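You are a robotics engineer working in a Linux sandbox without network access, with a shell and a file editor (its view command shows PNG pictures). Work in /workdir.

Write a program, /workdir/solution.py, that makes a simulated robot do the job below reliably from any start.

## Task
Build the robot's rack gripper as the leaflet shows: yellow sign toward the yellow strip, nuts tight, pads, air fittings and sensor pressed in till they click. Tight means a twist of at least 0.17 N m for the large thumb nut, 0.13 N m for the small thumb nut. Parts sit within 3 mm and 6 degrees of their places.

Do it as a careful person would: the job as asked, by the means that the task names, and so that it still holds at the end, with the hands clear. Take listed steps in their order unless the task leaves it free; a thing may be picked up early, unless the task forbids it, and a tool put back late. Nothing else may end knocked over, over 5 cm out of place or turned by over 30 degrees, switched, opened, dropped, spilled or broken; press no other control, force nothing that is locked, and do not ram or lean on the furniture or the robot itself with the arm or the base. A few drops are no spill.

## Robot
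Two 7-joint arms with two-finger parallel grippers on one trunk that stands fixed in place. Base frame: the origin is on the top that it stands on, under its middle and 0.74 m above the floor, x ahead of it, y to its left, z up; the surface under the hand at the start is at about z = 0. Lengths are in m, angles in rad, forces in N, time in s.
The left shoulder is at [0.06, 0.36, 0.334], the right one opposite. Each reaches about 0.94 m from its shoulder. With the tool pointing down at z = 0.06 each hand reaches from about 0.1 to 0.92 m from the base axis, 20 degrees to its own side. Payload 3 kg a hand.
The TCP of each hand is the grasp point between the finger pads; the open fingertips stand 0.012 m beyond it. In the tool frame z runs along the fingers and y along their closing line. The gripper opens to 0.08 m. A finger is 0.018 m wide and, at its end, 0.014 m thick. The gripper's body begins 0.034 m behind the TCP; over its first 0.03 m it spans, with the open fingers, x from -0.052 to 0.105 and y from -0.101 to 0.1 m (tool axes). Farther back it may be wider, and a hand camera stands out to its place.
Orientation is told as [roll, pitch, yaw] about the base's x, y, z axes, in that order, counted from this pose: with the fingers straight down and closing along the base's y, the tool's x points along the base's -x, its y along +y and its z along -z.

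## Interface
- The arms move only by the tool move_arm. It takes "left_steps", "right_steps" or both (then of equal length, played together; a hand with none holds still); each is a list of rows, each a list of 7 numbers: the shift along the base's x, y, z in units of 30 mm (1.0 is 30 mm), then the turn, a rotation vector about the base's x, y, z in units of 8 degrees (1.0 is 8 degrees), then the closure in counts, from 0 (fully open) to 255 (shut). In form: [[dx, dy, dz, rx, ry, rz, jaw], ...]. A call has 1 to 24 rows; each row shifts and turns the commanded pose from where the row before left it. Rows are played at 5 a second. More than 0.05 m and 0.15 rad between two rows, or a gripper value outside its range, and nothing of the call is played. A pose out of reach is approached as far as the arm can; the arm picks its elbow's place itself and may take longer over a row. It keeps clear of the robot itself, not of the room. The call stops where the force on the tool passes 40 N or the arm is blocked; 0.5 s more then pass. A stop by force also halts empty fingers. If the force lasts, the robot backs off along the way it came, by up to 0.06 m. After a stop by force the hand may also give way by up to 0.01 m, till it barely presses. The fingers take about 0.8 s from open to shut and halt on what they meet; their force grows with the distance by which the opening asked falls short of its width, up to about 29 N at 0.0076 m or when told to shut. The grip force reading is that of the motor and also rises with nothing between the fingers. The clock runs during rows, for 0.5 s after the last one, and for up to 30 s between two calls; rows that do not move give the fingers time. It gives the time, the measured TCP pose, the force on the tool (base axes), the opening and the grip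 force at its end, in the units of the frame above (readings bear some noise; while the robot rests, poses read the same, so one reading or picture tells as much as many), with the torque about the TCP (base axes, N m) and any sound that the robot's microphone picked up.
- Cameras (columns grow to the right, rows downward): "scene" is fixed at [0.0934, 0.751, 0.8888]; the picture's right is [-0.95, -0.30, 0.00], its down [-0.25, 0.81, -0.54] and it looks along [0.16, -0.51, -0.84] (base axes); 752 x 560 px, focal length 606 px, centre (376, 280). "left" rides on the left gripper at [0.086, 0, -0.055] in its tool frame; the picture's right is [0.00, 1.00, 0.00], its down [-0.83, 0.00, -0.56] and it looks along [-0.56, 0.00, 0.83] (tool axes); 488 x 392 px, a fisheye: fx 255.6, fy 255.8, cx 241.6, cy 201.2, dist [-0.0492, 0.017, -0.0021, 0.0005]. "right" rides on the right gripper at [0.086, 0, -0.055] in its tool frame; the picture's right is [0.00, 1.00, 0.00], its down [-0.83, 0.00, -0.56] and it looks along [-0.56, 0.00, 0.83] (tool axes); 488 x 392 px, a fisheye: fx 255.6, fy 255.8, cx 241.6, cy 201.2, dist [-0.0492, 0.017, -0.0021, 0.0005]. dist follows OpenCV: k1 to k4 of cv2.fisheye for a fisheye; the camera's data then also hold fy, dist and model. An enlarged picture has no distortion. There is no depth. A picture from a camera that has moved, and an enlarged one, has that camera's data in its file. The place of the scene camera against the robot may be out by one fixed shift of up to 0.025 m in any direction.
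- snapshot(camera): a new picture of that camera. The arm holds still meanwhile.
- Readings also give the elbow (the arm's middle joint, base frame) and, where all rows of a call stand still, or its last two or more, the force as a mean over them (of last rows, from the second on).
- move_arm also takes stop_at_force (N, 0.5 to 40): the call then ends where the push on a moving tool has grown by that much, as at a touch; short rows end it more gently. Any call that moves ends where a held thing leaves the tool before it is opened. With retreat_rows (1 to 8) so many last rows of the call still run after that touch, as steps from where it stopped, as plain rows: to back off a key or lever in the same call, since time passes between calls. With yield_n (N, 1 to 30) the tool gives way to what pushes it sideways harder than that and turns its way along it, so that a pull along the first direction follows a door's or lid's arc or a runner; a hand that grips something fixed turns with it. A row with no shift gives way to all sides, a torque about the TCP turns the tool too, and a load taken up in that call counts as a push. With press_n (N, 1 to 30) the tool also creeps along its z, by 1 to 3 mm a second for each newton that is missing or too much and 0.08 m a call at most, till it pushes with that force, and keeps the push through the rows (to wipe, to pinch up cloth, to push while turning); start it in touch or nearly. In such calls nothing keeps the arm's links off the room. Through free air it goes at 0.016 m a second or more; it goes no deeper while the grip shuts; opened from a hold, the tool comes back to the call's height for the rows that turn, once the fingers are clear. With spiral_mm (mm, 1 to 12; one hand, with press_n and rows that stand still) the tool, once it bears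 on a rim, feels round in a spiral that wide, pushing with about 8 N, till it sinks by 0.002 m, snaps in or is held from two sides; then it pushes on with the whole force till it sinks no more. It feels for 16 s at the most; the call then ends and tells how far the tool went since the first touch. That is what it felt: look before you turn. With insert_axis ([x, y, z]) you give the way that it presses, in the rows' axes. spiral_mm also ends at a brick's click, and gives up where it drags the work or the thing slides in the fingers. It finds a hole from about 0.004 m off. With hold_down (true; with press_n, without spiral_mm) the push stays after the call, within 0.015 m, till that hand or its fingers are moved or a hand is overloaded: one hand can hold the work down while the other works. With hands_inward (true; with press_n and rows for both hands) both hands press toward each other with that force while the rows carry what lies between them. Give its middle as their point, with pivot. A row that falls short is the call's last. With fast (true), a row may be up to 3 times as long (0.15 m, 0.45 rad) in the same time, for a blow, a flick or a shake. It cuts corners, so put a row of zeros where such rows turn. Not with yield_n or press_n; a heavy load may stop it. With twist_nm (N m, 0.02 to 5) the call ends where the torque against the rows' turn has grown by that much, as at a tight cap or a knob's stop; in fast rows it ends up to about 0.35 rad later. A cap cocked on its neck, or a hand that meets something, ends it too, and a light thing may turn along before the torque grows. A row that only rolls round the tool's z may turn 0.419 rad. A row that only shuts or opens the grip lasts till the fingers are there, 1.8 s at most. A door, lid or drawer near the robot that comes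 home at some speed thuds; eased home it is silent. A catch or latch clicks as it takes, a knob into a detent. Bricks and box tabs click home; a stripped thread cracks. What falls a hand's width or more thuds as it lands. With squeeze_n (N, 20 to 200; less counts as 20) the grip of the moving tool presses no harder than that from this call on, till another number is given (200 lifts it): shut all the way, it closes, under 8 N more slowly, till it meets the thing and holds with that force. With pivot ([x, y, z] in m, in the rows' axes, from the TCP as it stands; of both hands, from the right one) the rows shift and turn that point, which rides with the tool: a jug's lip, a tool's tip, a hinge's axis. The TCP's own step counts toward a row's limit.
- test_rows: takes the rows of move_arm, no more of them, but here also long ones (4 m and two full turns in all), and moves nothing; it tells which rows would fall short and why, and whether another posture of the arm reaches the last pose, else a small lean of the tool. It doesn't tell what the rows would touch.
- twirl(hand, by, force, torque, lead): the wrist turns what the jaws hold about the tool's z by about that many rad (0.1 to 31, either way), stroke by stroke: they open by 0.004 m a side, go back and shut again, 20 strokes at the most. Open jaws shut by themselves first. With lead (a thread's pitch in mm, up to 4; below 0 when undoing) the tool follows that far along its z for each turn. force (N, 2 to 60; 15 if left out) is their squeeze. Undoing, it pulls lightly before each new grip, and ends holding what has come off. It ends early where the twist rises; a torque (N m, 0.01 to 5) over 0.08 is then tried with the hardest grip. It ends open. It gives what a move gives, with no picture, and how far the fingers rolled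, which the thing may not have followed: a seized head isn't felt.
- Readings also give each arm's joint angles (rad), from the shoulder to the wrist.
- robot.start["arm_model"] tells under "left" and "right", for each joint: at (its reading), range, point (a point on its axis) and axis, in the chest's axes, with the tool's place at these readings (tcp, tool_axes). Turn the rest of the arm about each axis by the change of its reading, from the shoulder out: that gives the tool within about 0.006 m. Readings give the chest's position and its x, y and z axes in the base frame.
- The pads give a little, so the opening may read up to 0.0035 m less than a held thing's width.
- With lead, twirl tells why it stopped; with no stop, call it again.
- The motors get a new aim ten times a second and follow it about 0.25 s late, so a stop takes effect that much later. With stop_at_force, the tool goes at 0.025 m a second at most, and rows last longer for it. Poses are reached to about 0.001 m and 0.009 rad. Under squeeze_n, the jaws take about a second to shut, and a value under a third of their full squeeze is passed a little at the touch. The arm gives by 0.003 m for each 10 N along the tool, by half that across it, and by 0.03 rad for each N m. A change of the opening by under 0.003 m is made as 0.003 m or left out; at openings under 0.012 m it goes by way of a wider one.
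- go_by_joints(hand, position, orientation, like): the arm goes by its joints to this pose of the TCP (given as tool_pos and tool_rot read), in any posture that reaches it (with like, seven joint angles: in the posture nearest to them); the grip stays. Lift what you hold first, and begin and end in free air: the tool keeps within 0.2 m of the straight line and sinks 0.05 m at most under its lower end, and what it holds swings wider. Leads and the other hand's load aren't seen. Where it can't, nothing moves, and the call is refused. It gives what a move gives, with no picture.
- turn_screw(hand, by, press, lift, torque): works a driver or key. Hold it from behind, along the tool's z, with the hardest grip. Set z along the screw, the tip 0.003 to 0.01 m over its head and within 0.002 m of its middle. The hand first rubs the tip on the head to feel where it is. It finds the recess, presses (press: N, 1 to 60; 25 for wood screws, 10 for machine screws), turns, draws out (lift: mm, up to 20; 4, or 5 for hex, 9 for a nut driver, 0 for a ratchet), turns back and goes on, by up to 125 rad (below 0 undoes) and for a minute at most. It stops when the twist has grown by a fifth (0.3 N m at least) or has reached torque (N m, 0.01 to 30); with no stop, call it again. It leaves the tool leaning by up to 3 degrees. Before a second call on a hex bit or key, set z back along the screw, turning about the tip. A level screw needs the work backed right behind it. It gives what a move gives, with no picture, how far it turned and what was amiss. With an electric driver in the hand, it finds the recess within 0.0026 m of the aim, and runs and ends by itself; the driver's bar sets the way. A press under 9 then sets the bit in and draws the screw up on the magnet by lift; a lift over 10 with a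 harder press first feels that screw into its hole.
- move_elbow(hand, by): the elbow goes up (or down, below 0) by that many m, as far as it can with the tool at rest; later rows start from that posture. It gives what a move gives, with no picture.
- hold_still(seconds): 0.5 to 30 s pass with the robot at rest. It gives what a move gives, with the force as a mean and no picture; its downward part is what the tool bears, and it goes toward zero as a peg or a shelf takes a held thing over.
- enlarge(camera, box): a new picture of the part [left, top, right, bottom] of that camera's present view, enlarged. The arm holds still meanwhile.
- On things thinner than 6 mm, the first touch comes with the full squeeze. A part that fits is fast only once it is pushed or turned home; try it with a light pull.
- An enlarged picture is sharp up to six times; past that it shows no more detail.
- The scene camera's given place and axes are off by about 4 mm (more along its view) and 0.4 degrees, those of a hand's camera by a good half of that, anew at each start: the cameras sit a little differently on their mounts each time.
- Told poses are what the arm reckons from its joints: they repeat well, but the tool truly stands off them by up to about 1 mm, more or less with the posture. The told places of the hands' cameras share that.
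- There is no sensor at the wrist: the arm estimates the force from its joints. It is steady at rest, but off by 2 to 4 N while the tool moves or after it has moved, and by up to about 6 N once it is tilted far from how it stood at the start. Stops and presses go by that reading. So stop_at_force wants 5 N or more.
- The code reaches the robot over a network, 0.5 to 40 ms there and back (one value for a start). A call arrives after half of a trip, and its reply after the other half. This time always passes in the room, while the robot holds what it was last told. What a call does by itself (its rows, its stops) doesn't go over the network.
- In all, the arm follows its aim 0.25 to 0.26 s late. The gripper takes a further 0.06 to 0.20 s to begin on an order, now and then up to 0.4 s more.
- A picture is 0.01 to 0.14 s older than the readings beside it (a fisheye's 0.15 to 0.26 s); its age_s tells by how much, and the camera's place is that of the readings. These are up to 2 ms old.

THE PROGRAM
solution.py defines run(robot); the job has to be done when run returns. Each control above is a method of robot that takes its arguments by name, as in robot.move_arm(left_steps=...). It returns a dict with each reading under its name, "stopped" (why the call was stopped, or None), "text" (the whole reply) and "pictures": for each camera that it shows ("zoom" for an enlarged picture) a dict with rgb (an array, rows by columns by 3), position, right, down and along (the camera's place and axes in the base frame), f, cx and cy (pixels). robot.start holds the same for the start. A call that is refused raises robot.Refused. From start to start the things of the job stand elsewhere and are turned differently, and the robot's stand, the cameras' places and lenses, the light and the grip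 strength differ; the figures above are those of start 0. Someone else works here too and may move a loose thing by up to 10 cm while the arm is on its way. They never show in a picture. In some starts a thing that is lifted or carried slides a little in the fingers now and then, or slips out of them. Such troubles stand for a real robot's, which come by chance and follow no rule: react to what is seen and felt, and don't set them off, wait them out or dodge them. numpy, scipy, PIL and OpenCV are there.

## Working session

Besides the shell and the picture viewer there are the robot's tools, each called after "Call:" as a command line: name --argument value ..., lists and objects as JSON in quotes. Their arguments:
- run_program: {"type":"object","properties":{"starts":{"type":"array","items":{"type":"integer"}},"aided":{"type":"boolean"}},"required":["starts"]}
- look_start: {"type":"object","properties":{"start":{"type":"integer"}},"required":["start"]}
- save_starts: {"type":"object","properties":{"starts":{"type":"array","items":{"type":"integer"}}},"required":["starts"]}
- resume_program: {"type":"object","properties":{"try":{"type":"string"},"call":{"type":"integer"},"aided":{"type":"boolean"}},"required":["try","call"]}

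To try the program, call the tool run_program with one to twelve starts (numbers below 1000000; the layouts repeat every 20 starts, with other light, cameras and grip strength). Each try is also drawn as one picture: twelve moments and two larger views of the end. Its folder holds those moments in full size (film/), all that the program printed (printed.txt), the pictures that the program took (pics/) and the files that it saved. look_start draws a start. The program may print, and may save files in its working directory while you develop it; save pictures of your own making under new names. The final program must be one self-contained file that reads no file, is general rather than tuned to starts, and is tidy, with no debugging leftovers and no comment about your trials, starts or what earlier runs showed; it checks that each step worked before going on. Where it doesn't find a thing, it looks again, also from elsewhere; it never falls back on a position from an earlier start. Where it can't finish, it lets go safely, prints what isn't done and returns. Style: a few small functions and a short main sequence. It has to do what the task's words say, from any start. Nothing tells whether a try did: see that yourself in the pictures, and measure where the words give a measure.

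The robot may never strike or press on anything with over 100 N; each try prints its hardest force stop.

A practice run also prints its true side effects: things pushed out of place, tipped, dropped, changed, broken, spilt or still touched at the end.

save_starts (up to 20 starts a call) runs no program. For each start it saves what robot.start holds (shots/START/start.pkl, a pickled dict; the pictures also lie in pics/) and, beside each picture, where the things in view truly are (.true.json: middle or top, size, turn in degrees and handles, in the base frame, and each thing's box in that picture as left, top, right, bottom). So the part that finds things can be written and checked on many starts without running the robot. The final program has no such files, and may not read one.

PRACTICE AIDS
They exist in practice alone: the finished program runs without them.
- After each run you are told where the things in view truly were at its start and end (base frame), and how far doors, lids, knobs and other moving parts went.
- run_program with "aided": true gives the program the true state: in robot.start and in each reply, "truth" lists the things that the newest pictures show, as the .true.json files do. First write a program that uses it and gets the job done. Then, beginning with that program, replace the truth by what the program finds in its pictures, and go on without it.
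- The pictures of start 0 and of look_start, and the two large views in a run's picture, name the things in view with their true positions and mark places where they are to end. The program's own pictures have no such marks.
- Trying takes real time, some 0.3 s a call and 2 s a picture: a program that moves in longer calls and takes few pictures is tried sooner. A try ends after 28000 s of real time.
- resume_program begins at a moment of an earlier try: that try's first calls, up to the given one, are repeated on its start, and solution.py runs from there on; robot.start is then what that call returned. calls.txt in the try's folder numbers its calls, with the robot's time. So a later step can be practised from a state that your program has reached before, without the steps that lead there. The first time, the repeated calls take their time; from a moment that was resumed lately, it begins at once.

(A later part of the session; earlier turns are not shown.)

Call:
run_program --starts '[0,10,11,13,14]' --aided true

```text
start 0: the program crashed; ended at 764 s after 363 calls; force stops 0; side effects: none; picture: runs/027_start0/film.png
truly, at the start (base frame, m): tool plate middle [0.38, 0.195, 0.026], turned -83.0 degrees; adapter plate middle [0.4, 0.431, 0.022], turned -107.0 degrees; gripper body middle [0.299, 0.533, 0.041], turned -117.0 degrees; gripper finger middle [0.386, 0.027, 0.035], turned 116.0 degrees; gripper finger middle [0.406, -0.03, 0.035], turned -159.0 degrees; large thumb nut middle [0.223, -0.042, 0.009], turned 169.0 degrees; small thumb nut middle [0.29, -0.175, 0.008], turned 178.0 degrees; finger pad middle [0.389, -0.106, 0.018], turned -30.0 degrees; large thumb nut middle [0.216, 0.004, 0.009], turned 10.0 degrees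; small thumb nut middle [0.22, -0.176, 0.008], turned -134.0 degrees; finger pad middle [0.435, -0.144, 0.018], turned 179.0 degrees; green air fitting middle [0.421, -0.226, 0.007], turned 132.0 degrees; red air fitting middle [0.334, -0.112, 0.018], turned 168.0 degrees; rack sensor middle [0.444, -0.1, 0.043], turned -90.0 degrees; gripper leaflet middle [0.643, 0.116, 0.133], turned -91.0 degrees; finger parts board middle [0.352, -0.04, 0.012], turned -90.0 degrees
truly, at the end (base frame, m): tool plate middle [0.38, 0.195, 0.026], turned -83.0 degrees; adapter plate middle [0.4, 0.201, 0.043], turned 97.0 degrees; gripper body middle [0.299, 0.533, 0.041], turned -117.0 degrees; gripper finger middle [0.386, 0.027, 0.035], turned 116.0 degrees; gripper finger middle [0.406, -0.03, 0.035], turned -159.0 degrees; large thumb nut middle [0.223, -0.042, 0.009], turned 169.0 degrees; small thumb nut middle [0.29, -0.175, 0.008], turned 178.0 degrees; finger pad middle [0.389, -0.106, 0.018], turned -30.0 degrees; large thumb nut middle [0.216, 0.004, 0.009], turned 10.0 degrees; small thumb nut middle [0.22, -0.176, 0.008], turned -134.0 degrees; finger pad middle [0.435, -0.144, 0.018], turned 179.0 degrees; green air fitting middle [0.424, 0.246, 0.043], turned -41.0 degrees; red air fitting middle [0.435, 0.155, 0.043], turned -76.0 degrees; rack sensor middle [0.342, 0.144, 0.053], turned 120.0 degrees; gripper body board middle [0.333, 0.451, 0.009], turned -107.0 degrees; gripper leaflet middle [0.643, 0.116, 0.133], turned -91.0 degrees
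Mishap: the adapter plate slipped out of the hand.
Mishap: no grip is found for the adapter plate.
Mishap: no grip is found for the adapter plate.
Mishap: no grip is found for the adapter plate.
Mishap: no grip is found for the adapter plate.
Mishap: no grip is found for the adapter plate.
Mishap: no grip is found for the adapter plate.
Traceback (most recent call last):
  File "solution.py", line 1857, in run
    build(bench)
    ~~~~~^^^^^^^
  File "solution.py", line 1836, in build
    install("adapter plate", bench.plate, 0, 0, 24.3)
    ~~~~~~~^^^^^^^^^^^^^^^^^^^^^^^^^^^^^^^^^^^^^^^^^^
  File "solution.py", line 1832, in install
    return persist(bench, fasten, KINDS[name], base, flat(x * MM, y * MM, z * MM, yaw))
  File "solution.py", line 1809, in persist
    recover(bench, mishap)
    ~~~~~~~^^^^^^^^^^^^^^^
  File "solution.py", line 1963, in w
    if LAST["tries"] > 6 or name == "recover" and time.time() - T0 > 4200: raise RuntimeError("dev cap")
                                                                           ^^^^^^^^^^^^^^^^^^^^^^^^^^^^^
RuntimeError: dev cap

start 10: the program ran to its end; ended at 2269 s after 1506 calls; force stops 1, the hardest at 40 N; side effects: none; picture: runs/027_start10/film.png
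truly, at the start (base frame, m): tool plate middle [0.281, 0.195, 0.026], turned 90.0 degrees; adapter plate middle [0.416, 0.44, 0.022], turned -88.0 degrees; gripper body middle [0.283, 0.492, 0.041], turned -18.0 degrees; gripper finger middle [0.355, 0.035, 0.035], turned -90.0 degrees; gripper finger middle [0.355, -0.02, 0.035], turned -90.0 degrees; large thumb nut middle [0.292, 0.066, 0.02], turned -23.0 degrees; small thumb nut middle [0.218, -0.182, 0.009], turned 76.0 degrees; finger pad middle [0.377, -0.132, 0.018], turned -38.0 degrees; large thumb nut middle [0.214, -0.037, 0.009], turned 129.0 degrees; small thumb nut middle [0.316, -0.122, 0.019], turned 38.0 degrees; finger pad middle [0.407, 0.092, 0.01], turned -131.0 degrees; green air fitting middle [0.482, 0.007, 0.007], turned 4.0 degrees; red air fitting middle [0.477, 0.042, 0.011], turned -44.0 degrees; rack sensor middle [0.444, -0.1, 0.043], turned -90.0 degrees; gripper leaflet middle [0.656, 0.261, 0.133], turned -85.0 degrees; finger parts board middle [0.352, -0.04, 0.012], turned -90.0 degrees
truly, at the end (base frame, m): tool plate middle [0.278, 0.193, 0.026], turned 89.0 degrees; adapter plate middle [0.275, 0.192, 0.028], turned -91.0 degrees; gripper body middle [0.275, 0.194, 0.061], turned 88.0 degrees; gripper finger middle [0.24, 0.195, 0.095], turned 88.0 degrees; gripper finger middle [0.31, 0.193, 0.095], turned -92.0 degrees; large thumb nut middle [0.274, 0.135, 0.047], turned -73.0 degrees; small thumb nut middle [0.255, 0.194, 0.088], turned -40.0 degrees; finger pad middle [0.33, 0.192, 0.113], turned 88.0 degrees; large thumb nut middle [0.277, 0.251, 0.047], turned 8.0 degrees; small thumb nut middle [0.295, 0.193, 0.088], turned 9.0 degrees; finger pad middle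 [0.22, 0.196, 0.113], turned 89.0 degrees; green air fitting middle [0.227, 0.148, 0.043], turned -78.0 degrees; red air fitting middle [0.229, 0.24, 0.043], turned 53.0 degrees; rack sensor middle [0.323, 0.238, 0.053], turned 126.0 degrees
The rack gripper is built.

start 11: the program crashed; ended at 1736 s after 905 calls; force stops 0; side effects: none; picture: runs/027_start11/film.png
truly, at the start (base frame, m): tool plate middle [0.415, 0.091, 0.026], turned 81.0 degrees; adapter plate middle [0.41, 0.342, 0.022], turned -103.0 degrees; gripper body middle [0.257, 0.367, 0.041], turned 153.0 degrees; gripper finger middle [0.355, -0.065, 0.035], turned -90.0 degrees; gripper finger middle [0.355, -0.12, 0.035], turned -90.0 degrees; large thumb nut middle [0.297, -0.013, 0.011], turned -39.0 degrees; small thumb nut middle [0.252, -0.168, 0.019], turned -177.0 degrees; finger pad middle [0.418, -0.113, 0.018], turned 85.0 degrees; large thumb nut middle [0.196, 0.011, 0.009], turned -141.0 degrees; small thumb nut middle [0.301, -0.279, 0.008], turned -126.0 degrees; finger pad middle [0.389, -0.21, 0.018], turned -18.0 degrees; green air fitting middle [0.485, -0.078, 0.007], turned -17.0 degrees; red air fitting middle [0.421, -0.276, 0.007], turned -27.0 degrees; rack sensor middle [0.444, -0.2, 0.043], turned -90.0 degrees; gripper leaflet middle [0.643, 0.066, 0.133], turned -90.0 degrees; finger parts board middle [0.352, -0.14, 0.012], turned -90.0 degrees
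truly, at the end (base frame, m): tool plate middle [0.413, 0.057, 0.031], turned 80.0 degrees; adapter plate middle [0.411, 0.058, 0.034], turned -100.0 degrees; gripper body middle [0.411, 0.059, 0.067], turned 80.0 degrees; gripper finger middle [0.355, -0.065, 0.035], turned -90.0 degrees; gripper finger middle [0.355, -0.12, 0.035], turned -90.0 degrees; large thumb nut middle [0.065, -0.01, 0.011], turned 150.0 degrees; small thumb nut middle [0.252, -0.167, 0.019], turned -177.0 degrees; finger pad middle [0.418, -0.113, 0.018], turned 85.0 degrees; large thumb nut middle [0.4, 0.002, 0.057], turned 112.0 degrees; small thumb nut middle [0.301, -0.279, 0.008], turned -126.0 degrees; finger pad middle [0.389, -0.21, 0.018], turned -18.0 degrees; green air fitting middle [0.356, 0.022, 0.051], turned 93.0 degrees; red air fitting middle [0.373, 0.112, 0.045], turned 99.0 degrees; rack sensor middle [0.465, 0.096, 0.055], turned 106.0 degrees; finger parts board middle [0.352, -0.14, 0.012], turned -90.0 degrees; gripper leaflet middle [0.643, 0.066, 0.133], turned -90.0 degrees
Mishap: the rack sensor slipped out of the hand.
Mishap: the gripper body slipped out of the hand.
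Mishap: the large thumb nut isn't where it should be.
Mishap: the large thumb nut slipped out of the hand.
Mishap: the large thumb nut slipped out of the hand.
Mishap: the large thumb nut slipped out of the hand.
Mishap: the tool plate isn't where it should be.
Mishap: the large thumb nut slipped out of the hand.
Mishap: the large thumb nut slipped out of the hand.
Traceback (most recent call last):
  File "solution.py", line 1857, in run
    build(bench)
    ~~~~~^^^^^^^
  File "solution.py", line 1839, in build
    install("large thumb nut", bench.plate, 58 * side, 0, 38.3)
    ~~~~~~~^^^^^^^^^^^^^^^^^^^^^^^^^^^^^^^^^^^^^^^^^^^^^^^^^^^^
  File "solution.py", line 1832, in install
    return persist(bench, fasten, KINDS[name], base, flat(x * MM, y * MM, z * MM, yaw))
  File "solution.py", line 1809, in persist
    recover(bench, mishap)
    ~~~~~~~^^^^^^^^^^^^^^^
  File "solution.py", line 1963, in w
    if LAST["tries"] > 6 or name == "recover" and time.time() - T0 > 4200: raise RuntimeError("dev cap")
                                                                           ^^^^^^^^^^^^^^^^^^^^^^^^^^^^^
RuntimeError: dev cap

start 13: the program ran to its end; ended at 2140 s after 1392 calls; force stops 0; side effects: none; picture: runs/027_start13/film.png
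truly, at the start (base frame, m): tool plate middle [0.359, 0.209, 0.026], turned -85.0 degrees; adapter plate middle [0.448, 0.464, 0.022], turned -86.0 degrees; gripper body middle [0.299, 0.469, 0.041], turned -71.0 degrees; gripper finger middle [0.407, -0.137, 0.035], turned -90.0 degrees; gripper finger middle [0.411, -0.006, 0.035], turned 152.0 degrees; large thumb nut middle [0.261, 0.05, 0.02], turned -172.0 degrees; small thumb nut middle [0.251, -0.108, 0.019], turned 87.0 degrees; finger pad middle [0.329, -0.126, 0.018], turned 14.0 degrees; large thumb nut middle [0.244, 0.005, 0.02], turned -30.0 degrees; small thumb nut middle [0.212, -0.091, 0.008], turned -48.0 degrees; finger pad middle [0.414, 0.059, 0.018], turned -41.0 degrees; green air fitting middle [0.476, -0.153, 0.007], turned -60.0 degrees; red air fitting middle [0.326, -0.189, 0.007], turned -74.0 degrees; rack sensor middle [0.444, -0.1, 0.043], turned -90.0 degrees; gripper leaflet middle [0.634, 0.269, 0.133], turned -85.0 degrees; finger parts board middle [0.352, -0.04, 0.012], turned -90.0 degrees
truly, at the end (base frame, m): tool plate middle [0.358, 0.209, 0.026], turned -86.0 degrees; adapter plate middle [0.361, 0.209, 0.028], turned 94.0 degrees; gripper body middle [0.361, 0.209, 0.061], turned -86.0 degrees; gripper finger middle [0.397, 0.211, 0.095], turned -86.0 degrees; gripper finger middle [0.327, 0.207, 0.095], turned 94.0 degrees; large thumb nut middle [0.357, 0.267, 0.047], turned 151.0 degrees; small thumb nut middle [0.341, 0.207, 0.088], turned 45.0 degrees; finger pad middle [0.307, 0.205, 0.113], turned -86.0 degrees; large thumb nut middle [0.365, 0.151, 0.047], turned 27.0 degrees; small thumb nut middle [0.381, 0.21, 0.088], turned 70.0 degrees; finger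 pad middle [0.416, 0.212, 0.113], turned -86.0 degrees; green air fitting middle [0.404, 0.258, 0.043], turned -34.0 degrees; red air fitting middle [0.411, 0.166, 0.043], turned 41.0 degrees; rack sensor middle [0.317, 0.16, 0.053], turned -137.0 degrees
Mishap: the red air fitting isn't where it should be.
The rack gripper is built.

start 14: the program crashed; ended at 1982 s after 1262 calls; force stops 0; side effects: none; picture: runs/027_start14/film.png
truly, at the start (base frame, m): tool plate middle [0.319, 0.054, 0.026], turned -5.0 degrees; adapter plate middle [0.366, 0.307, 0.022], turned -83.0 degrees; gripper body middle [0.212, 0.312, 0.041], turned 42.0 degrees; gripper finger middle [0.331, -0.127, 0.035], turned 117.0 degrees; gripper finger middle [0.305, -0.17, 0.035], turned -90.0 degrees; large thumb nut middle [0.14, -0.015, 0.009], turned -13.0 degrees; small thumb nut middle [0.264, -0.258, 0.019], turned 89.0 degrees; finger pad middle [0.356, -0.271, 0.018], turned 79.0 degrees; large thumb nut middle [0.277, -0.134, 0.02], turned 81.0 degrees; small thumb nut middle [0.165, -0.276, 0.009], turned 93.0 degrees; finger pad middle [0.427, -0.302, 0.011], turned -97.0 degrees; green air fitting middle [0.35, -0.206, 0.018], turned -151.0 degrees; red air fitting middle [0.331, -0.064, 0.007], turned 111.0 degrees; rack sensor middle [0.394, -0.25, 0.043], turned -90.0 degrees; gripper leaflet middle [0.614, -0.07, 0.133], turned -91.0 degrees
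truly, at the end (base frame, m): tool plate middle [0.319, 0.053, 0.026], turned -5.0 degrees; adapter plate middle [0.319, 0.055, 0.028], turned -5.0 degrees; gripper body middle [0.319, 0.056, 0.061], turned -5.0 degrees; gripper finger middle [0.316, 0.022, 0.095], turned 176.0 degrees; gripper finger middle [0.322, 0.091, 0.095], turned -5.0 degrees; large thumb nut middle [0.261, 0.061, 0.047], turned 86.0 degrees; small thumb nut middle [0.317, 0.036, 0.088], turned -41.0 degrees; finger pad middle [0.356, -0.271, 0.018], turned 80.0 degrees; large thumb nut middle [0.377, 0.05, 0.047], turned 88.0 degrees; small thumb nut middle [0.165, -0.276, 0.009], turned 93.0 degrees; finger pad middle [0.427, -0.302, 0.011], turned -97.0 degrees; green air fitting middle [0.277, 0.107, 0.043], turned 46.0 degrees; red air fitting middle [0.369, 0.098, 0.043], turned -144.0 degrees; rack sensor middle [0.36, 0.005, 0.053], turned 178.0 degrees; teal scrub top middle [0.434, 0.629, 0.041], its own corners (two of the hem, then the upper outer ends) [[0.32, 0.635, 0.002], [0.451, 0.654, 0.001], [0.334, 0.528, 0.006], [0.363, 0.698, 0.001]], the middle of its top edge [0.567, 0.602, 0.003], 13% lying open
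Mishap: the green air fitting slipped out of the hand.
Mishap: no grip is found for the small thumb nut.
Mishap: no grip is found for the small thumb nut.
Mishap: no grip is found for the small thumb nut.
Mishap: no grip is found for the small thumb nut.
Mishap: no grip is found for the small thumb nut.
Mishap: no grip is found for the small thumb nut.
Mishap: no grip is found for the small thumb nut.
Traceback (most recent call last):
  File "solution.py", line 1857, in run
    build(bench)
    ~~~~~^^^^^^^
  File "solution.py", line 1842, in build
    install("small thumb nut", body, 0, 20 * side, 48)
    ~~~~~~~^^^^^^^^^^^^^^^^^^^^^^^^^^^^^^^^^^^^^^^^^^^
  File "solution.py", line 1832, in install
    return persist(bench, fasten, KINDS[name], base, flat(x * MM, y * MM, z * MM, yaw))
  File "solution.py", line 1809, in persist
    recover(bench, mishap)
    ~~~~~~~^^^^^^^^^^^^^^^
  File "solution.py", line 1963, in w
    if LAST["tries"] > 6 or name == "recover" and time.time() - T0 > 4200: raise RuntimeError("dev cap")
                                                                           ^^^^^^^^^^^^^^^^^^^^^^^^^^^^^
RuntimeError: dev cap
```

```bash
cd /workdir; cat src/j_plan.py src/h_bench.py src/g_room.py
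```

```text
# ---------------------------------------------------------------- choosing a grip

HAND_CORNERS = HAND_POINTS[ConvexHull(HAND_POINTS).vertices][::2]
STEEPEST = 62 * DEG
Move = namedtuple("Move", "cost thing arm grip width opening goal")
cost_of = attrgetter("cost")


def tilt_of(tools):
    return np.arccos(np.clip(-tools[..., 2, 2], -1, 1))


def toppled(kind, at):
    """The stance that a thing falls into when it is let go in a pose near one."""
    ups = (at[:3, :3] @ kind.twins[:, :3, :3] @ np.transpose(kind.rests)).swapaxes(1, 2).reshape(-1, 3)
    corners = carry(at, kind.bulk)
    spin = Rotation.from_matrix(aligning(ups[ups[:, 2].argmax()], Z)).as_rotvec()
    return nudged(at, np.append(0 * spin, spin * (norm(spin) < 0.5)), corners[corners[:, 2].argmin()])


def rough_grips(thing):
    """Pinches from all round on whatever then lies between the pads; they may turn the part a little as they shut."""
    found = []
    for yaw, tilt in grid(np.arange(36) * 10 * DEG, (0, -0.6, 0.6)):
        grip = inverse(thing.at) @ pose(thing.middle, lean(yaw, tilt))
        for offset in grid(np.arange(-14, 15, 2), [0], (6.5, 9, 12)) * MM:
            points = carry(inverse(grip), thing.shape.cloud) + offset
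            points = points[(abs(points[:, 0]) < 9.5 * MM) & (points[:, 2] < 12.5 * MM)]
            if len(points) > 20:
                low, high = points[:, 1].min(), points[:, 1].max()
                touches = np.array([points[abs(points[:, 1] - end) < MM, ::2].mean(0) for end in (low, high)])
                skew, margin = norm(touches[1] - touches[0]) / (high - low), ((9.5 * MM, 12.5 * MM) - abs(touches)).min()
                if skew < 0.5 and margin > 1.2 * MM and high - low < 50 * MM:
                    found.append((grip @ pose(Y * (low + high) / 2 - offset), high - low, 1 + 4 * skew + 3 * MM / margin))
    return [np.array(column) for column in zip(*found)]


def roughly_clear(relief, tools, widths):
    tips = grid((-9 * MM, 9 * MM), SIDES, [12 * MM]) * (1 + Y * (np.reshape(widths, (-1, 1, 1)) / 2 + 8 * MM - 1))
    return (relief.room(carry(tools, tips), 1) > 0.6 * MM) & (relief.room(carry(tools, HAND_CORNERS), 4) > 2 * MM)


def fouls(kind, grip, width):
    """Whether a grip touches its part with more than the pads."""
    for points, gap in ((jaw_points(width + 1.6 * MM), 0), (HAND_POINTS, 3 * MM)):
        points = carry(grip, points)
        points = points[norm(points - kind.shape.middle) < kind.shape.radius + gap]
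        if len(points) and kind.shape.distance(points).min() < gap:
            return True
    return False


def tightness(relief, tool, width):
    """What it costs to have the open hand at a pose (inf: no room), and how far it may be open there."""
    for cost, spare, margin in ((0, 16, 4), (0.2, 10, 4), (0.5, 10, 1), (0.7, 16, 1), (1.0, 6, 1)):
        opening = max(width + spare * MM, 13 * MM)
        if relief.admits(tool, opening, margin):
            return cost, opening
    return np.inf, None


def candidates(bench, thing, stances, grips, widths, flaws):
    """Grips that may do, the most promising first: the cost so far, the grip's number and the row of its goals."""
    picks = thing.at @ grips
    usable = np.nonzero((tilt_of(picks) < STEEPEST) & (abs(picks[:, 2, 1]) < 0.6))[0]
    usable = usable[roughly_clear(bench.relief(), picks[usable], widths[usable] + 2 * MM)]
    costs = flaws[usable] + tilt_of(picks[usable]) ** 2 + 3 * abs(picks[usable, 2, 1])
    found = []
    for row, goals in enumerate(stances):
        places, leaning = goals[0] @ grips[usable], norm(turn_between(goals[0], toppled(thing.kind, goals[0]))) > 0.1
        fine = (tilt_of(places) < STEEPEST) & (abs(places[:, 2, 1]) < 0.2)
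        fine[fine] = carry(places[fine], HAND_CORNERS)[..., 2].min(-1) > 2 * MM
        found += zip((costs + 0.9 * leaning + tilt_of(places) ** 2 + 3 * abs(places[:, 2, 1]))[fine], usable[fine], repeat(row))
    return sorted(found)


def best_moves(bench, thing, stances, extras=0.0, count=1, grips=None):
    """The easiest ways to take a thing to the best few of some goals, each under the number of its column.
    stances: rows of goals that differ by yaw and shift only; extras: what each column costs on top."""
    here, rest, grips, best = bench.relief(), bench.relief(thing), grips or thing.kind.grips, {}
    extras, reached = np.broadcast_to(extras, stances.shape[1]), np.full(stances.shape[1] + count, np.inf)
    for cost, index, row in candidates(bench, thing, stances, *grips)[:6000]:
        limit = np.sort(reached)[count - 1]
        allowance = np.minimum(reached[:-count], limit) - extras - cost - 0.04 * min(limit, 4) - 0.04
        if allowance.max() < 0.2 * min(cost, 1):
            break
        grip, width = grips[0][index], grips[1][index]
        pick, places = thing.at @ grip, stances[row] @ grip
        strains = {arm: arm.strain(pick) + 0.2 * (arm is not bench.busy) for arm in bench.arms}
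        if min(strains.values()) >= allowance.max() or not rest.admits(pick, width) or fouls(thing.kind, grip, width):
            continue
        cramp, opening = tightness(here, pick, width)
        ways = [(cramp + strain + arm.strain(places[column]), column, arm)
                for column in np.nonzero(roughly_clear(rest, places, width))[0]
                for arm, strain in strains.items() if cramp + strain < allowance[column]]
        ways = sorted((way for way in ways if way[0] < allowance[way[1]]), key=lambda way: way[0] + extras[way[1]])
        for effort, column, arm in ways[:12]:
            total = cost + effort + extras[column] + tightness(rest, places[column], width)[0]
            if total < reached[column]:
                reached[column], best[column] = total, Move(total, thing, arm, grip, width, opening, stances[row, column])
    return best


def free_spots(bench, thing):
    """Level poses on a few bare places of the table, where a thing may be laid down with room round it."""
    relief, spots, size = bench.relief(thing), [], round(thing.shape.radius / MM)
    points = grid(np.arange(0.22, 0.6, 0.02), np.arange(-0.36, 0.56, 0.02), [0])
    poses = shifted(pose(rotation=turn(np.arange(12)[:, None] * 30 * DEG * Z)), points[:, None])
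    footprint = thing.shape.cloud[::5] if not thing.kind.small else Z[None]
    bare = relief.height(carry(poses, footprint), 35 if thing.kind.small else 10).max(-1) == 0
    crowding = 10 * relief.height(points, size + 55) + 5 * relief.height(points, 110) + 2 * abs(points[:, 0] - 0.42)
    for number in np.argsort(crowding + norm(points - bench.plate.middle) + norm(points - thing.middle) / 2):
        if len(spots) < 3 and bare[number].any() and all(norm(points[number] - points[spot]) > 0.08 for spot in spots):
            spots.append(number)
    return poses[spots][bare[spots]]


def stances_at(spots, kind, up, leans=()):
    """Rows of poses at the spots with an axis up, or leaning from that so little that the thing will fall into it."""
    return np.array([spots @ kind.resting(up, spin) @ twin for spin in [0 * X, *leans]
                     for twin in kind.twins[:1 if up[2] and not spin.any() else None]])


def plan_regrips(bench, thing, seat):
    """Moves that lay a thing down in the open; they count half, but include the cost of going on to the seat."""
    kind, lying, anchors, moves = thing.kind, thing.at, [(0, 1, seat)], []
    spots, toll = free_spots(bench, thing), 0.6 if kind.small else 1.3
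    for up in kind.rests if len(spots) else ():
        onward = np.full(len(spots), 6.0)
        for cost, weight, thing.at in anchors:
            for column, move in best_moves(bench, thing, stances_at(spots, kind, up), count=5).items():
                onward[column] = min(onward[column], cost + weight * move.cost)
        if up[2]:
            anchors += [(onward.min() + toll, 0.5, spots[onward.argmin()] @ kind.resting(up, spin)) for spin in kind.leans]
        thing.at = lying
        found = best_moves(bench, thing, stances_at(spots, kind, up, kind.leans), 2 * (onward + toll)).values()
        moves += [move._replace(cost=move.cost / 2) for move in found]
        if any(move.cost < anchors[-1][0] + 1.8 for move in moves):
            break
    return moves


def plan_clearing(bench, things):
    """Moves that take one of these things, or else a small neighbour, into the open just as it lies."""
    moves = []
    for other in bench.things:
        distance = min(norm(other.middle - thing.middle) for thing in things)
        if other.kind.small and not other.fitted and distance < 0.08:
            stances = stances_at(free_spots(bench, other), other.kind, other.at[2, :3])
            for grips in (other.kind.grips, rough_grips(other)) if stances.size else ():
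                moves += best_moves(bench, other, stances, 100 * distance, grips=grips).values()
    return moves


def next_move(bench, kind, seat, patient):
    """The best move that brings a part of this kind to the seat or, with patience, makes that easier."""
    things = bench.loose(kind)
    if not things:
        raise Missing(Thing(kind, seat))
    for _ in range(6):
        moves = [move for thing in things for move in best_moves(bench, thing, (seat @ kind.twins)[None]).values()]
        if not moves or patient and min(map(cost_of, moves)) > 1.6:
            moves += [move for thing in things for move in plan_regrips(bench, thing, seat)]
        move = min(moves or plan_clearing(bench, things), key=cost_of, default=None)
        if not move:
            break
        if bench.reaches(move.arm, move.thing.at @ move.grip, move.goal @ move.grip):
            return move
    raise Trouble(f"no grip is found for the {kind.name}")


# ---------------------------------------------------------------- both arms among the things

FRAME_POSTS = [Thing(Kind("robot", Shape([("white", lathe([(radius, 0), (radius, 420)], at))], spacing=10)), np.eye(4))
               for radius, at in ((38, (0, 0)), (80, (60, 360)), (80, (60, -360)))]

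WALL = Kind("wall", Shape([("white", block((0, 250), (-900, 900), (0, 900)))], spacing=100))
SAFE_HEIGHT = 0.11


class Bench:
    def __init__(self, robot):
        readings = dict(robot.start)
        self.arms = [Arm(robot, hand, readings) for hand in HANDS]
        self.plate, self.busy, self.reliefs = Thing(KINDS["tool plate"], np.eye(4)), None, {}
        self.things = [self.plate]
        self.add_to_work(self.plate)

    def loose(self, kind):
        return [thing for thing in self.things if thing.kind is kind and not thing.fitted]

    def fitted(self, kind):
        return [thing for thing in self.things if thing.kind is kind and thing.fitted]

    def lacks(self):
        return [kind for kind in KINDS.values() if kind.clamps and sum(thing.kind is kind for thing in self.things) < kind.count]

    def forget(self, things):
        self.things = [thing for thing in self.things if thing not in things]

    def add_to_work(self, thing):
        """Takes note of a fitted part. The work is the plate with all such parts, as one thing."""
        thing.fitted, solids, outlines = True, [], []
        for part in (part for part in self.things if part.fitted):
            at = inverse(self.plate.at) @ part.at
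            for total, items in zip((solids, outlines), part.shape.recipe):
                total += [(mark, carry(at, corners * MM) / MM) for mark, corners in items]
        self.work = Thing(Kind("work", Shape(solids, outlines, 2)), self.plate.at)

    def place_work(self, at):
        change = levelled(at, at[2, 3]) @ inverse(self.plate.at)
        for thing in [self.work] + [thing for thing in self.things if thing.fitted]:
            thing.at = levelled(change @ thing.at, (change @ thing.at)[2, 3])

    def reaches(self, arm, *goals):
        self.use(arm)
        return all(map(arm.reaches, goals))

    def relief(self, *without):
        things = [thing for thing in self.things + FRAME_POSTS if thing not in (*without, *(arm.held for arm in self.arms))]
        key = b"".join(thing.at.tobytes() for thing in things)
        self.reliefs[key] = self.reliefs.pop(key, None) or Relief(things)
        self.reliefs = dict(list(self.reliefs.items())[-4:])
        return self.reliefs[key]

    def park(self, arm):
        self.travel(arm, pose((0.25, 0.68 * arm.side, 0.42), lean(45 * DEG * arm.side)), 0.3)

    def use(self, arm):
        """Takes the other arm out of this one's way, and this one out of a twisted posture."""
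        if self.busy is not arm:
            self.park(self.arms[arm is self.arms[0]])
        self.busy = arm
        if abs(arm.joints[2]) > 0.9 and not arm.held:
            arm.unwind()

    def is_clear(self, arm, path):
        """Whether the hand and its load keep off everything on the way, the straight ways up and down aside."""
        path = [at for leg in zip([arm.tool] + path, path) if norm((leg[1] - leg[0])[:2]).max() > 1e-6
                for at in [leg[0]] + between(*leg, 12 * MM)]
        return not path or self.relief().room(carry(np.array(path), arm.outline()), 7).min() > 7 * MM

    def route(self, arm, goal, lowest, then):
        for other_way in (False, True):
            paths = (arm.arc(goal, height, other_way) for height in np.arange(lowest, 0.45, 0.02))
            path = next((path for path in paths if self.is_clear(arm, path)), None)
            if path and arm.can_follow([*path, *then]):
                return path
        return None

    def travel(self, arm, goal, lowest=0.0, then=()):
        """Goes to a pose in free air, as low as is safe, in a posture that also reaches the poses that are to follow."""
        for _ in range(2):
            if self.follow(arm, self.route(arm, goal, lowest, then)):
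                return
            arm.unwind()
        arm.shun([goal, *then][-1])
        raise Trouble(f"the {arm.hand} arm finds no way to its goal")

    @staticmethod
    def follow(arm, path):
        """Goes along a path, if there is one; gives whether the hand has come to its end."""
        if path and arm.move(*path)["stopped"]:
            arm.shun(path[-1])
            raise Blocked(f"the {arm.hand} arm was stopped on its way")
        return bool(path) and norm((arm.tool - path[-1])[:3, 3]) < 12 * MM and norm(turn_between(arm.tool, path[-1])) < 0.15

    def outlooks(self, arm, point, distance):
        """Tool poses for a view of a point from above, and for slanting views from all round it."""
        def usable(poses):
            return [at for at in poses if arm.strain(at) < 1.1 and self.relief().room(carry(at, arm.outline()), 7) > 15 * MM]

        yaws = arm.middle_yaw(point) + np.arange(-160, 161, 20) * DEG
        above = sorted(usable(aimed(point, yaw, CAMERA_SLANT, distance) for yaw in yaws), key=arm.strain)
        ring = [at for yaw in yaws for at in usable(aimed(point, yaw, tilt, distance) for tilt in (0, 0.2))[:1]]
        if len(ring) < 6:
            ring += usable(aimed(point, yaw, 1.1, distance + 0.05) for yaw in yaws)
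        return above[:1], ring

    def look_round(self, point, span, distance, arms=None):
        """A view from above and three slanting ones, by the arm that gets round the point best."""
        options = {arm: self.outlooks(arm, point, distance) for arm in arms or self.arms}
        arm = max(options, key=lambda arm: 8 * len(options[arm][0]) + min(len(options[arm][1]), 13) + 2.5 * (arm is self.busy))
        above, ring = options[arm]
        sides = np.unique((np.array([0.1, 0.5, 0.9]) * len(ring)).astype(int)) if ring else []
        self.use(arm)
        views = []
        for at in above + [ring[side] for side in sides]:
            if self.follow(arm, self.route(arm, at, SAFE_HEIGHT, ())):
                views.append(arm.picture(point, span))
            else:
                arm.shun(at)
        return views


# ---------------------------------------------------------------- room to move

CORNER, CELLS = np.array([-0.1, -0.9]), np.array([1000, 1800])


def shell(xs, ys, zs, spacing):
    """Points all over the faces of a box."""
    limits = np.array([xs, ys, zs], float)
    points = grid(*[np.linspace(low, high, int(np.ceil((high - low) / spacing)) + 1) for low, high in limits])
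    return points[(points[:, :, None] == limits).any((1, 2))] * MM


JAW_POINTS = np.concatenate([shell((-9, 9), (0, 14.5), (-5, 12), 2.5), shell((-11, 11), (8, 21), (-14, -5), 3),
                             shell((-11, 11), (11, 27), (-34, -14), 3.5)])
HAND_POINTS = np.concatenate(
    [shell((-21, 21), (-104, 104), (-75, -34), 7), shell((-32, 32), (-104, 104), (-150, -75), 14),
     shell((-53, -28), (-17, 17), (-81, -44), 6), shell((70, 93), (-17, 17), (-90, -48), 7),
     shell((93, 107), (-17, 17), (-80, -54), 7), shell((20, 75), (-17, 17), (-100, -65), 10),
     lathe([(55, z) for z in range(-150, -300, -15)], sides=20) * MM])


def jaw_points(gap):
    points = JAW_POINTS + Y * gap / 2
    return np.concatenate([points, points * (1, -1, 1)])


@lru_cache(maxsize=400)
def stamps(shape, at):
    """The height of each solid of a shape, as patches of the millimetre grid."""
    at, patches = np.frombuffer(at).reshape(4, 4), []
    for corners, planes in zip(shape.solids, shape.planes):
        cells = (carry(at, corners)[:, :2] - CORNER) / MM
        low, high = np.clip([np.floor(cells.min(0)), np.ceil(cells.max(0)) + 1], 0, CELLS).astype(int)
        points = grid(*map(np.arange, low, high)) * MM + CORNER
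        top, bottom = np.full(len(points), np.inf), np.full(len(points), -np.inf)
        for normal, offset in zip(planes[:, :3] @ at[:3, :3].T, planes[:, 3]):
            level = (normal @ at[:3, 3] - offset - points @ normal[:2]) / (normal[2] if abs(normal[2]) > 1e-6 else 1e-6)
            top, bottom = (top, np.maximum(bottom, level)) if normal[2] < -1e-6 else (np.minimum(top, level), bottom)
        patches.append((tuple(map(slice, low, high)), np.where(top > bottom, top, 0).reshape(high - low)))
    return patches


class Relief:
    """How high some things stand on the table. From a pose that is clear of it, the way straight up is clear too."""

    def __init__(self, things):
        self.widened = {0: np.zeros(CELLS, np.float32)}
        for thing in things:
            for window, heights in stamps(thing.shape, thing.at.tobytes()):
                self.widened[0][window] = np.maximum(self.widened[0][window], heights)

    def height(self, points, margin=0):
        """The greatest height within margin (mm) of each point."""
        if margin not in self.widened:
            form = cv2.MORPH_ELLIPSE if 1 < margin < 7 else cv2.MORPH_RECT
            self.widened[margin] = cv2.dilate(self.widened[0], cv2.getStructuringElement(form, (2 * margin + 1,) * 2))
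        cells = np.clip(((points[..., :2] - CORNER) / MM + 0.5).astype(int), 0, CELLS - 1)
        return self.widened[margin][cells[..., 0], cells[..., 1]]

    def room(self, points, margin=0):
        return (points[..., 2] - self.height(points, margin)).min(-1)

    def admits(self, tool, gap, margin=1):
        return (self.room(carry(tool, jaw_points(gap)), margin) > 0.6 * MM
                and self.room(carry(tool, HAND_POINTS), margin + 3) > (1 + margin) * MM)
```

```bash
cd /workdir; cat src/f_arm.py src/d_kin.py
```

```text
# ---------------------------------------------------------------- one arm and its camera

FRAME = np.array([488, 392])
OPEN = 80 * MM


def jaw_for(gap):
    return int(np.clip(round(255 * (1 - gap / OPEN)), 0, 255))


def lean(yaw, tilt=0.0):
    """The tool's rotation with its camera at the heading yaw + 180 degrees; a tilt above 0 lifts the camera."""
    return turn(Z * yaw) @ turn(Y * tilt) @ DOWN


def aimed(point, yaw, tilt, distance):
    """The tool pose from which the camera looks straight at a point."""
    rotation = lean(yaw, tilt)
    return pose(point - rotation @ (CAMERA[:3, 3] + distance * CAMERA[:3, 2]), rotation)


def yaw_and_tilt(tool):
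    """A tool's rotation as a tilt (a level rotation vector) followed by a yaw."""
    rotation = tool[:3, :3] @ DOWN
    tilt = aligning(Z, rotation[:, 2])
    yaw = heading((tilt.T @ rotation)[:, 0])
    return yaw, turn(-Z * yaw) @ Rotation.from_matrix(tilt).as_rotvec()


def between(start, end, step=45 * MM):
    """Poses along the straight way between two, without the first."""
    shift, spin = end[:3, 3] - start[:3, 3], turn_between(start, end)
    count = int(max(1, np.ceil(norm(shift) / step), np.ceil(norm(spin) / 0.14)))
    shares = np.arange(1, count + 1)[:, None] / count
    return list(pose(start[:3, 3] + shares * shift, turn(shares * spin) @ start[:3, :3]))


class Arm:
    def __init__(self, robot, hand, readings):
        self.robot, self.hand, self.readings = robot, hand, readings
        self.kinematics = Kinematics(readings["arm_model"][hand], np.array(readings["chest position"]))
        self.lens = robot.start["pictures"][hand]
        self.side = 1 if hand == "left" else -1
        self.jaw, self.mount, self.strains, self.misses = 0, CAMERA, {}, []
        self.held = self.hold = self.first_hold = self.origin = None
        self.clicks = 0

    def read(self, name):
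        return self.readings[f"{self.hand}_{name}"]

    @property
    def tool(self):
        return pose(self.read("tool_pos"), Rotation.from_euler("xyz", self.read("tool_rot")).as_matrix() @ DOWN)

    @property
    def gap(self):
        return self.read("finger_gap")

    @property
    def joints(self):
        return np.array(self.read("joint angles"))

    def call(self, control, **arguments):
        try:
            reply = getattr(self.robot, control)(**arguments)
        except self.robot.Refused as refusal:
            raise Trouble(f"{control} was refused: {refusal}") from None
        self.readings.update(reply)
        self.clicks += any(sound in str(reply.get("heard")) for sound in ("snap", "click"))
        if self.held and "left the tool" in str(reply.get("stopped")):
            raise Missing(self.release(), "slipped out of the hand")
        return reply

    def release(self):
        """Notes that the held thing is left where it now is."""
        thing, self.held = self.held, None
        if thing:
            thing.at = self.tool @ self.hold
        return thing

    def strain(self, goal):
        """How hard a pose is to reach (inf: too hard); poses like those that the robot has ruled out count as harder."""
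        key = np.round(goal[:3] * (12, 12, 12, 60)).astype(int).tobytes()
        if key not in self.strains:
            likeness = [np.exp(-np.sum(((miss - goal) * (2, 2, 2, 15)) ** 2)) for miss in self.misses]
            self.strains[key] = self.kinematics.strain(goal) + 3 * sum(likeness)
        return self.strains[key]

    def shun(self, goal):
        self.misses.append(goal)
        self.strains.clear()

    def reaches(self, goal):
        if any(self.can_follow(self.arc(goal, 0.16, other_way)) for other_way in (False, True)):
            return True
        self.shun(goal)
        return False

    def can_follow(self, path):
        return "every row is in reach" in self.call("test_rows", **{f"{self.hand}_steps": self.rows(path)})["text"]

    def rows(self, path):
        path = np.array([self.tool] + list(path))
        steps = np.hstack([np.diff(path[:, :3, 3], axis=0) / (30 * MM), turn_between(path[:-1], path[1:]) / (8 * DEG)])
        return [[*map(float, step), self.jaw] for step in steps]

    def play(self, rows, **options):
        for first in range(0, len(rows), 24):
            reply = self.call("move_arm", **{f"{self.hand}_steps": rows[first:first + 24]}, **options)
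            if reply["stopped"] or "out of reach" in reply["text"]:
                break
        return reply

    def move(self, *goals, step=45 * MM, **options):
        path = [at for leg in zip((self.tool, *goals), goals) for at in between(*leg, step)]
        return self.play(self.rows(path + path[-1:] * 3), **options)

    def stay(self, count=1, **options):
        return self.play([[0, 0, 0, 0, 0, 0, self.jaw]] * count, **options)

    def settle(self, goal, point=(0, 0, 0), tolerance=0.3 * MM, tries=4):
        """Corrects the pose till a point that rides with the tool is at its goal."""
        for _ in range(tries):
            if norm(carry(self.tool, point) - carry(goal, point)) < tolerance and norm(turn_between(self.tool, goal)) < 0.012:
                break
            self.move(goal)

    def grip(self, gap, **options):
        self.jaw = jaw_for(gap)
        return self.stay(**options)

    def unwind(self):
        """Goes up and then by the joints to an easy posture."""
        self.move(shifted(self.tool, Z * max(0, 0.36 - self.tool[2, 3])))
        yaw = float(heading(self.tool[:3, 3] - self.kinematics.shoulder)) / 2
        position = self.kinematics.shoulder + turn(Z * yaw) @ (0.45, 0, 0.08)
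        self.call("go_by_joints", hand=self.hand, position=position.tolist(), orientation=[0, 0, yaw],
                  like=[-self.side * yaw, *self.kinematics.rest[1:].tolist()])

    def middle_yaw(self, point):
        """The tool's yaw over a point at which the wrist is halfway between its ends."""
        return heading(point - self.kinematics.shoulder) - self.side * 45 * DEG

    def roll(self, angle):
        """Rows that turn the tool about the upright."""
        count = int(abs(angle) / 0.38) + 1
        return [[0, 0, 0, 0, 0, float(angle / count / (8 * DEG)), self.jaw]] * count

    def arc(self, goal, height, other_way=False):
        """Poses up to a height, round the arm's base and down to a goal; the wrist unwinds, unless told the other way."""
        ends = []
        for at in (self.tool, goal):
            offset, (yaw, tilt) = at[:3, 3] - self.kinematics.shoulder, yaw_and_tilt(at)
            bearing, middle = heading(offset), self.middle_yaw(at[:3, 3])
            ends.append([bearing, norm(offset[:2]), max(at[2, 3], height), middle + wrap(yaw - middle), *tilt])
        ends = np.array(ends)
        ends[1, 3] -= other_way * np.copysign(2 * np.pi, ends[1, 3] - ends[0, 3])
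        count = int(np.clip(np.ceil(max(abs(ends[1] - ends[0]) / (0.25, 0.15, 0.15, 0.5, 0.5, 0.5, 1))), 1, 14))
        path, farthest = [], max(self.tool[0, 3], goal[0, 3], 0.5)
        for bearing, radius, z, yaw, *tilt in np.linspace(*ends, count + 1):
            x, y, _ = self.kinematics.shoulder + turn(Z * bearing) @ X * radius
            path.append(pose((min(x, farthest), y, z), turn(Z * yaw) @ turn(tilt) @ DOWN))
        return path[int(height <= self.tool[2, 3]):] + [goal] * int(height > goal[2, 3])

    def outline(self):
        """Points on the hand and on what it holds, in the tool's frame."""
        load = [carry(self.hold, self.held.shape.cloud[::4])] if self.held else []
        return np.concatenate([HAND_POINTS[::2], jaw_points(self.gap)[::3], *load])

    def picture(self, point, span):
        """An enlarged view, about span wide, of the place round a point."""
        local = carry(inverse(self.tool @ CAMERA), point)
        angle = np.arccos(unit(local)[2])
        bent = angle * np.polyval([*self.lens["dist"][::-1], 1], angle ** 2)
        half = np.clip(self.lens["f"] * np.arctan(span / 2 / norm(local)), 41, 195)
        middle = np.array([self.lens["cx"], self.lens["cy"]]) + self.lens["f"] * bent * unit(local[:2])
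        middle = np.clip(middle, half + 0.5, FRAME - half - 0.5)
        box = np.concatenate([middle - half, middle + half]).tolist()
        view = View(self.call("enlarge", camera=self.hand, box=box)["pictures"]["zoom"], self.mount, self.gap)
        if self.held:
            self.held.at = view.tool @ self.hold
        return view

    def calibrate(self, views, plate):
        """Finds how the camera truly sits on the hand, from views of the plate; gives the plate's pose."""
        for reach in (10, 5, 2.5, 1.5):
            pivot, slip = carry(plate, PLATE.middle), self.mount @ inverse(CAMERA)
            information = np.diag(np.array([0.05, 0.05, MM, 0.003, 0.003, 0.3] + [3 * MM] * 3 + [0.008] * 3) ** -2.0)
            pull = -information @ np.concatenate([Z * plate[2, 3], np.cross(Z, plate[:3, 2]), slip[:3, 3], turn_between(np.eye(4), slip)])
            for view in views:
                seen = fit(PLATE, plate, [view], reach * MM, (5 * MM,) * 3 + (0.02,) * 3)
                rows = edge_equations(PLATE, seen, view, 0.5 * MM, pivot)[0]
                spread = np.linalg.inv(rows.T @ rows + np.eye(6)) + np.diag([0.2 * MM] * 3 + [0.001] * 3) ** 2
                spread /= max(share_borne_out(PLATE, seen, view) - 0.5, 0.01) ** 2 * 8
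                axes = view.tool[:3, :3]
                link = np.block([[np.eye(6), -np.block([[axes, np.cross(axes.T, pivot - view.tool[:3, 3]).T], [0 * axes, axes]])]])
                information += link.T @ np.linalg.solve(spread, link)
                pull += link.T @ np.linalg.solve(spread, np.append(carry(seen, PLATE.middle) - pivot, turn_between(plate, seen)))
            step = np.linalg.solve(information, pull)
            self.mount, plate = pose(step[6:9], turn(step[9:])) @ self.mount, nudged(plate, step[:6], pivot)
            for view in views:
                view.camera = view.tool @ self.mount
        return plate

# ---------------------------------------------------------------- arm kinematics

DOWN = np.diag([-1.0, 1.0, -1.0])


def angle_about(axis, start, end):
    return np.arctan2(dot(np.cross(start, end), axis), dot(start, end) - dot(start, axis) * dot(end, axis))


def two_angles(first, second, start, end, branch):
    """Angles about two crossing axes, the second applied first, that take one vector to another (nan if none do)."""
    cosine, across = first @ second, np.cross(first, second)
    a = (cosine * dot(start, second) - dot(end, first)) / (cosine ** 2 - 1)
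    b = (cosine * dot(end, first) - dot(start, second)) / (cosine ** 2 - 1)
    rest = (dot(start, start) - a * a - b * b - 2 * a * b * cosine) / (across @ across)
    c = branch * np.sqrt(np.where(rest > 0, rest, np.nan))
    middle = a[..., None] * first + b[..., None] * second + c[..., None] * across
    return angle_about(first, middle, end), angle_about(second, start, middle)


class Kinematics:
    """All the postures in which one arm reaches a pose, and how comfortable they are."""

    def __init__(self, model, chest):
        self.rest, self.range = np.array(model["at"]), np.array(model["range"])
        self.points, self.axes = np.array(model["point"]) + chest, unit(np.array(model["axis"]))
        self.tool = pose(np.array(model["tcp"]) + chest, np.array(model["tool_axes"]).T)
        self.shoulder = self.points[0]

    def joint(self, index, angle):
        skew, angle = np.cross(np.eye(3), self.axes[index]), np.asarray(angle)[..., None, None]
        rotation = np.eye(3) + np.sin(angle) * skew + (1 - np.cos(angle)) * (skew @ skew)
        return pose(self.points[index] - rotation @ self.points[index], rotation)

    def skeleton(self, joints):
        """Upper arm end, elbow, wrist and tool pose at these joint angles."""
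        at, marks = np.eye(4), []
        for index in range(7):
            at = at @ self.joint(index, joints[..., index] - self.rest[index])
            if index in (2, 3, 4):
                marks.append(at[..., :3, :3] @ self.points[index] + at[..., :3, 3])
        return (*marks, at @ self.tool)

    def postures(self, goal):
        last = np.linspace(*self.range[6], 80) - self.rest[6]
        chain = goal @ inverse(self.tool) @ self.joint(6, -last)
        wrist, axis = self.points[4], self.axes[3]
        seen = carry(inverse(chain), [self.shoulder])[:, 0] - wrist
        fore, upper = wrist - self.points[3], self.shoulder - self.points[3]
        cosine = (fore @ fore + upper @ upper - dot(seen, seen)) / (2 * norm(fore) * norm(upper))
        straight = angle_about(axis, fore, upper)
        bend = straight - np.sign(straight) * np.arccos(np.where(abs(cosine) < 1, cosine, np.nan))
        elbow = self.joint(3, bend)
        wanted = carry(inverse(elbow), [self.shoulder])[:, 0] - wrist
        found = []
        for flip in (1, -1):
            fifth, sixth = two_angles(self.axes[4], self.axes[5], seen, wanted, flip)
            rest = (chain @ inverse(elbow @ self.joint(4, fifth) @ self.joint(5, sixth)))[:, :3, :3]
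            for over in (1, -1):
                first, second = two_angles(self.axes[0], self.axes[1], self.axes[2], rest @ self.axes[2], over)
                left = inverse(self.joint(0, first) @ self.joint(1, second))[:, :3, :3] @ rest
                third = angle_about(self.axes[2], self.axes[1], left @ self.axes[1])
                found.append(np.stack([first, second, third, bend, fifth, sixth, last], -1))
        middle = self.range.mean(1)
        joints = wrap(np.concatenate(found) + self.rest - middle) + middle
        return joints[self.slack(joints) > 0]

    def slack(self, joints):
        return np.minimum(joints - self.range[:, 0], self.range[:, 1] - joints).min(-1)

    def strain(self, goal):
        """How near the easiest posture for a pose comes to the joints' ends, the table, and the robot's own parts."""
        joints = self.postures(goal)
        joints = joints[(self.slack(joints) > 0.06) & (abs(joints[:, 4]) < 2)]
        if not len(joints):
            return np.inf
        _, elbow, wrist, _ = self.skeleton(joints)
        hand = carry(goal, [(0, 0, -0.2), (0, 0.1, -0.1), (0, -0.1, -0.1), (0.1, 0, -0.07)])
        limb = np.concatenate([np.linspace(elbow, wrist, 6), np.tile(hand[0], (1, len(joints), 1))])[..., :2]
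        lacks = (4 * (0.52 - elbow[:, 2]), 20 * (0.12 - wrist[:, 2]), 20 * (0.15 - norm(limb).min(0)),
                 30 * (0.26 - norm(limb - self.shoulder[:2] * (1, -1)).min(0)),
                 20 * (0.2 - norm((hand - self.shoulder)[:, :2]).min()), 2 * (abs(joints[:, 4]) - 1) * (joints[:, 3] > 2.6))
        bends = 12 * np.maximum(0.35 - self.slack(joints), 0) ** 2 + 0.1 * joints[:, 2] ** 2 + 0.12 * joints[:, 4] ** 2
        return (bends + sum(np.maximum(lack, 0) for lack in lacks)).min()
```

```bash
cd /workdir; cat dev/tv.sh dev/ctx.sh dev/runlib.py; grep -n "####" runs/027_start0/trace.txt
```

```text
#!/bin/sh
# tv.sh run from-regex to-regex [width]
sed -n "/$2/,/$3/p" /workdir/runs/$1/trace.txt | grep -v -E "PIC$|TEST" | sed -E "s/ +/ /g; s/\[ /[/g; s/ \]/]/g; s/w>//; s/'//g; s/stop_at_force/saf/; s/the force on the tool changed by as much.*/touch/; s/^([0-9]+ [0-9]+s) [a-z_>]*>([a-z_]+>[a-z_]+) /\1 \2 /" | cut -c1-${4:-170}
ctx () 
{ 
    grep -v -E "PIC$" runs/$1/trace.txt | grep -m$5 -B$3 -A$4 -E "$2" | sed -E "s/ +/ /g; s/\[ /[/g; s/ \]/]/g; s/w>//; s/'//g; s/stop_at_force/saf/; s/the force on the tool changed by as much.*/touch/; s/^([0-9]+ [0-9]+s) [a-z_>]*>([a-z_]+>[a-z_]+) /\1 \2 /" | cut -c1-${6:-175};
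    echo ======
}
_n=__name__; __name__='x'; exec(open('/workdir/dev/p1.py').read()); __name__=_n
import re
class Run:
    def __init__(s,name):
        s.d='/workdir/runs/'+name; s.S=pickle.load(open(s.d+'/states.pkl','rb')); s.files=sorted(glob.glob(s.d+'/pics/*zoom.png'),key=lambda f:int(os.path.basename(f).split('_')[0]))
        s.pics=[]; gap={'l':.08,'r':.08}; hand='r'
        for l in open(s.d+'/trace.txt'):
            m=re.match(r'\d+ \d+s \S+ ([lr]) .* gap ([-\d.]+)',l)
            if m: hand=m[1]; gap[hand]=float(m[2])/1000
            if l.rstrip().endswith('PIC'): s.pics.append((hand,gap[hand],int(l.split()[0])))
    def state(s,call): return ([x for x in s.S if x['call']<=call] or s.S[:1])[-1]
    def view(s,k):
        f=s.files[k-1]; p=json.load(open(f[:-4]+'.json')); p['rgb']=cv2.imread(f)[:,:,::-1].copy(); h,g,c=s.pics[k-1]
        return View(p,s.state(c)['mounts'][h=='r'],g)
    def bench(s,i,n):
        b=Bench(Fake(n)); st=s.S[i]
        for name,at,f,rec in st['things']:
            t=Thing(KINDS.get(name) or (WALL if name=='wall' else Kind(name,Shape(*rec,spacing=10))),at); t.fitted=f; b.things.append(t)
            if name=='tool plate': b.things.remove(b.plate); b.plate=t
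        b.add_to_work(b.plate)
        for a,m in zip(b.arms,st['mounts']): a.mount=m
        b.busy=b.arms[st['busy']=='right']; return b
130:#### fasten red air fitting rss 554 wall 539
184:#### fasten green air fitting rss 554 wall 639
239:#### fasten rack sensor rss 554 wall 718
269:#### fasten adapter plate rss 554 wall 755
285:#### recover Missing('the adapter plate slipped out of the hand') rss 554 wall 777
315:#### fasten adapter plate rss 554 wall 863
316:#### recover Trouble('no grip is found for the adapter plate') rss 572 wall 864
321:#### fasten adapter plate rss 572 wall 882
322:#### recover Trouble('no grip is found for the adapter plate') rss 572 wall 883
327:#### fasten adapter plate rss 572 wall 886
328:#### recover Trouble('no grip is found for the adapter plate') rss 572 wall 886
333:#### fasten adapter plate rss 572 wall 889
334:#### recover Trouble('no grip is found for the adapter plate') rss 572 wall 889
339:#### fasten adapter plate rss 572 wall 893
340:#### recover Trouble('no grip is found for the adapter plate') rss 572 wall 893
345:#### fasten adapter plate rss 572 wall 896
346:#### recover Trouble('no grip is found for the adapter plate') rss 572 wall 896
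```

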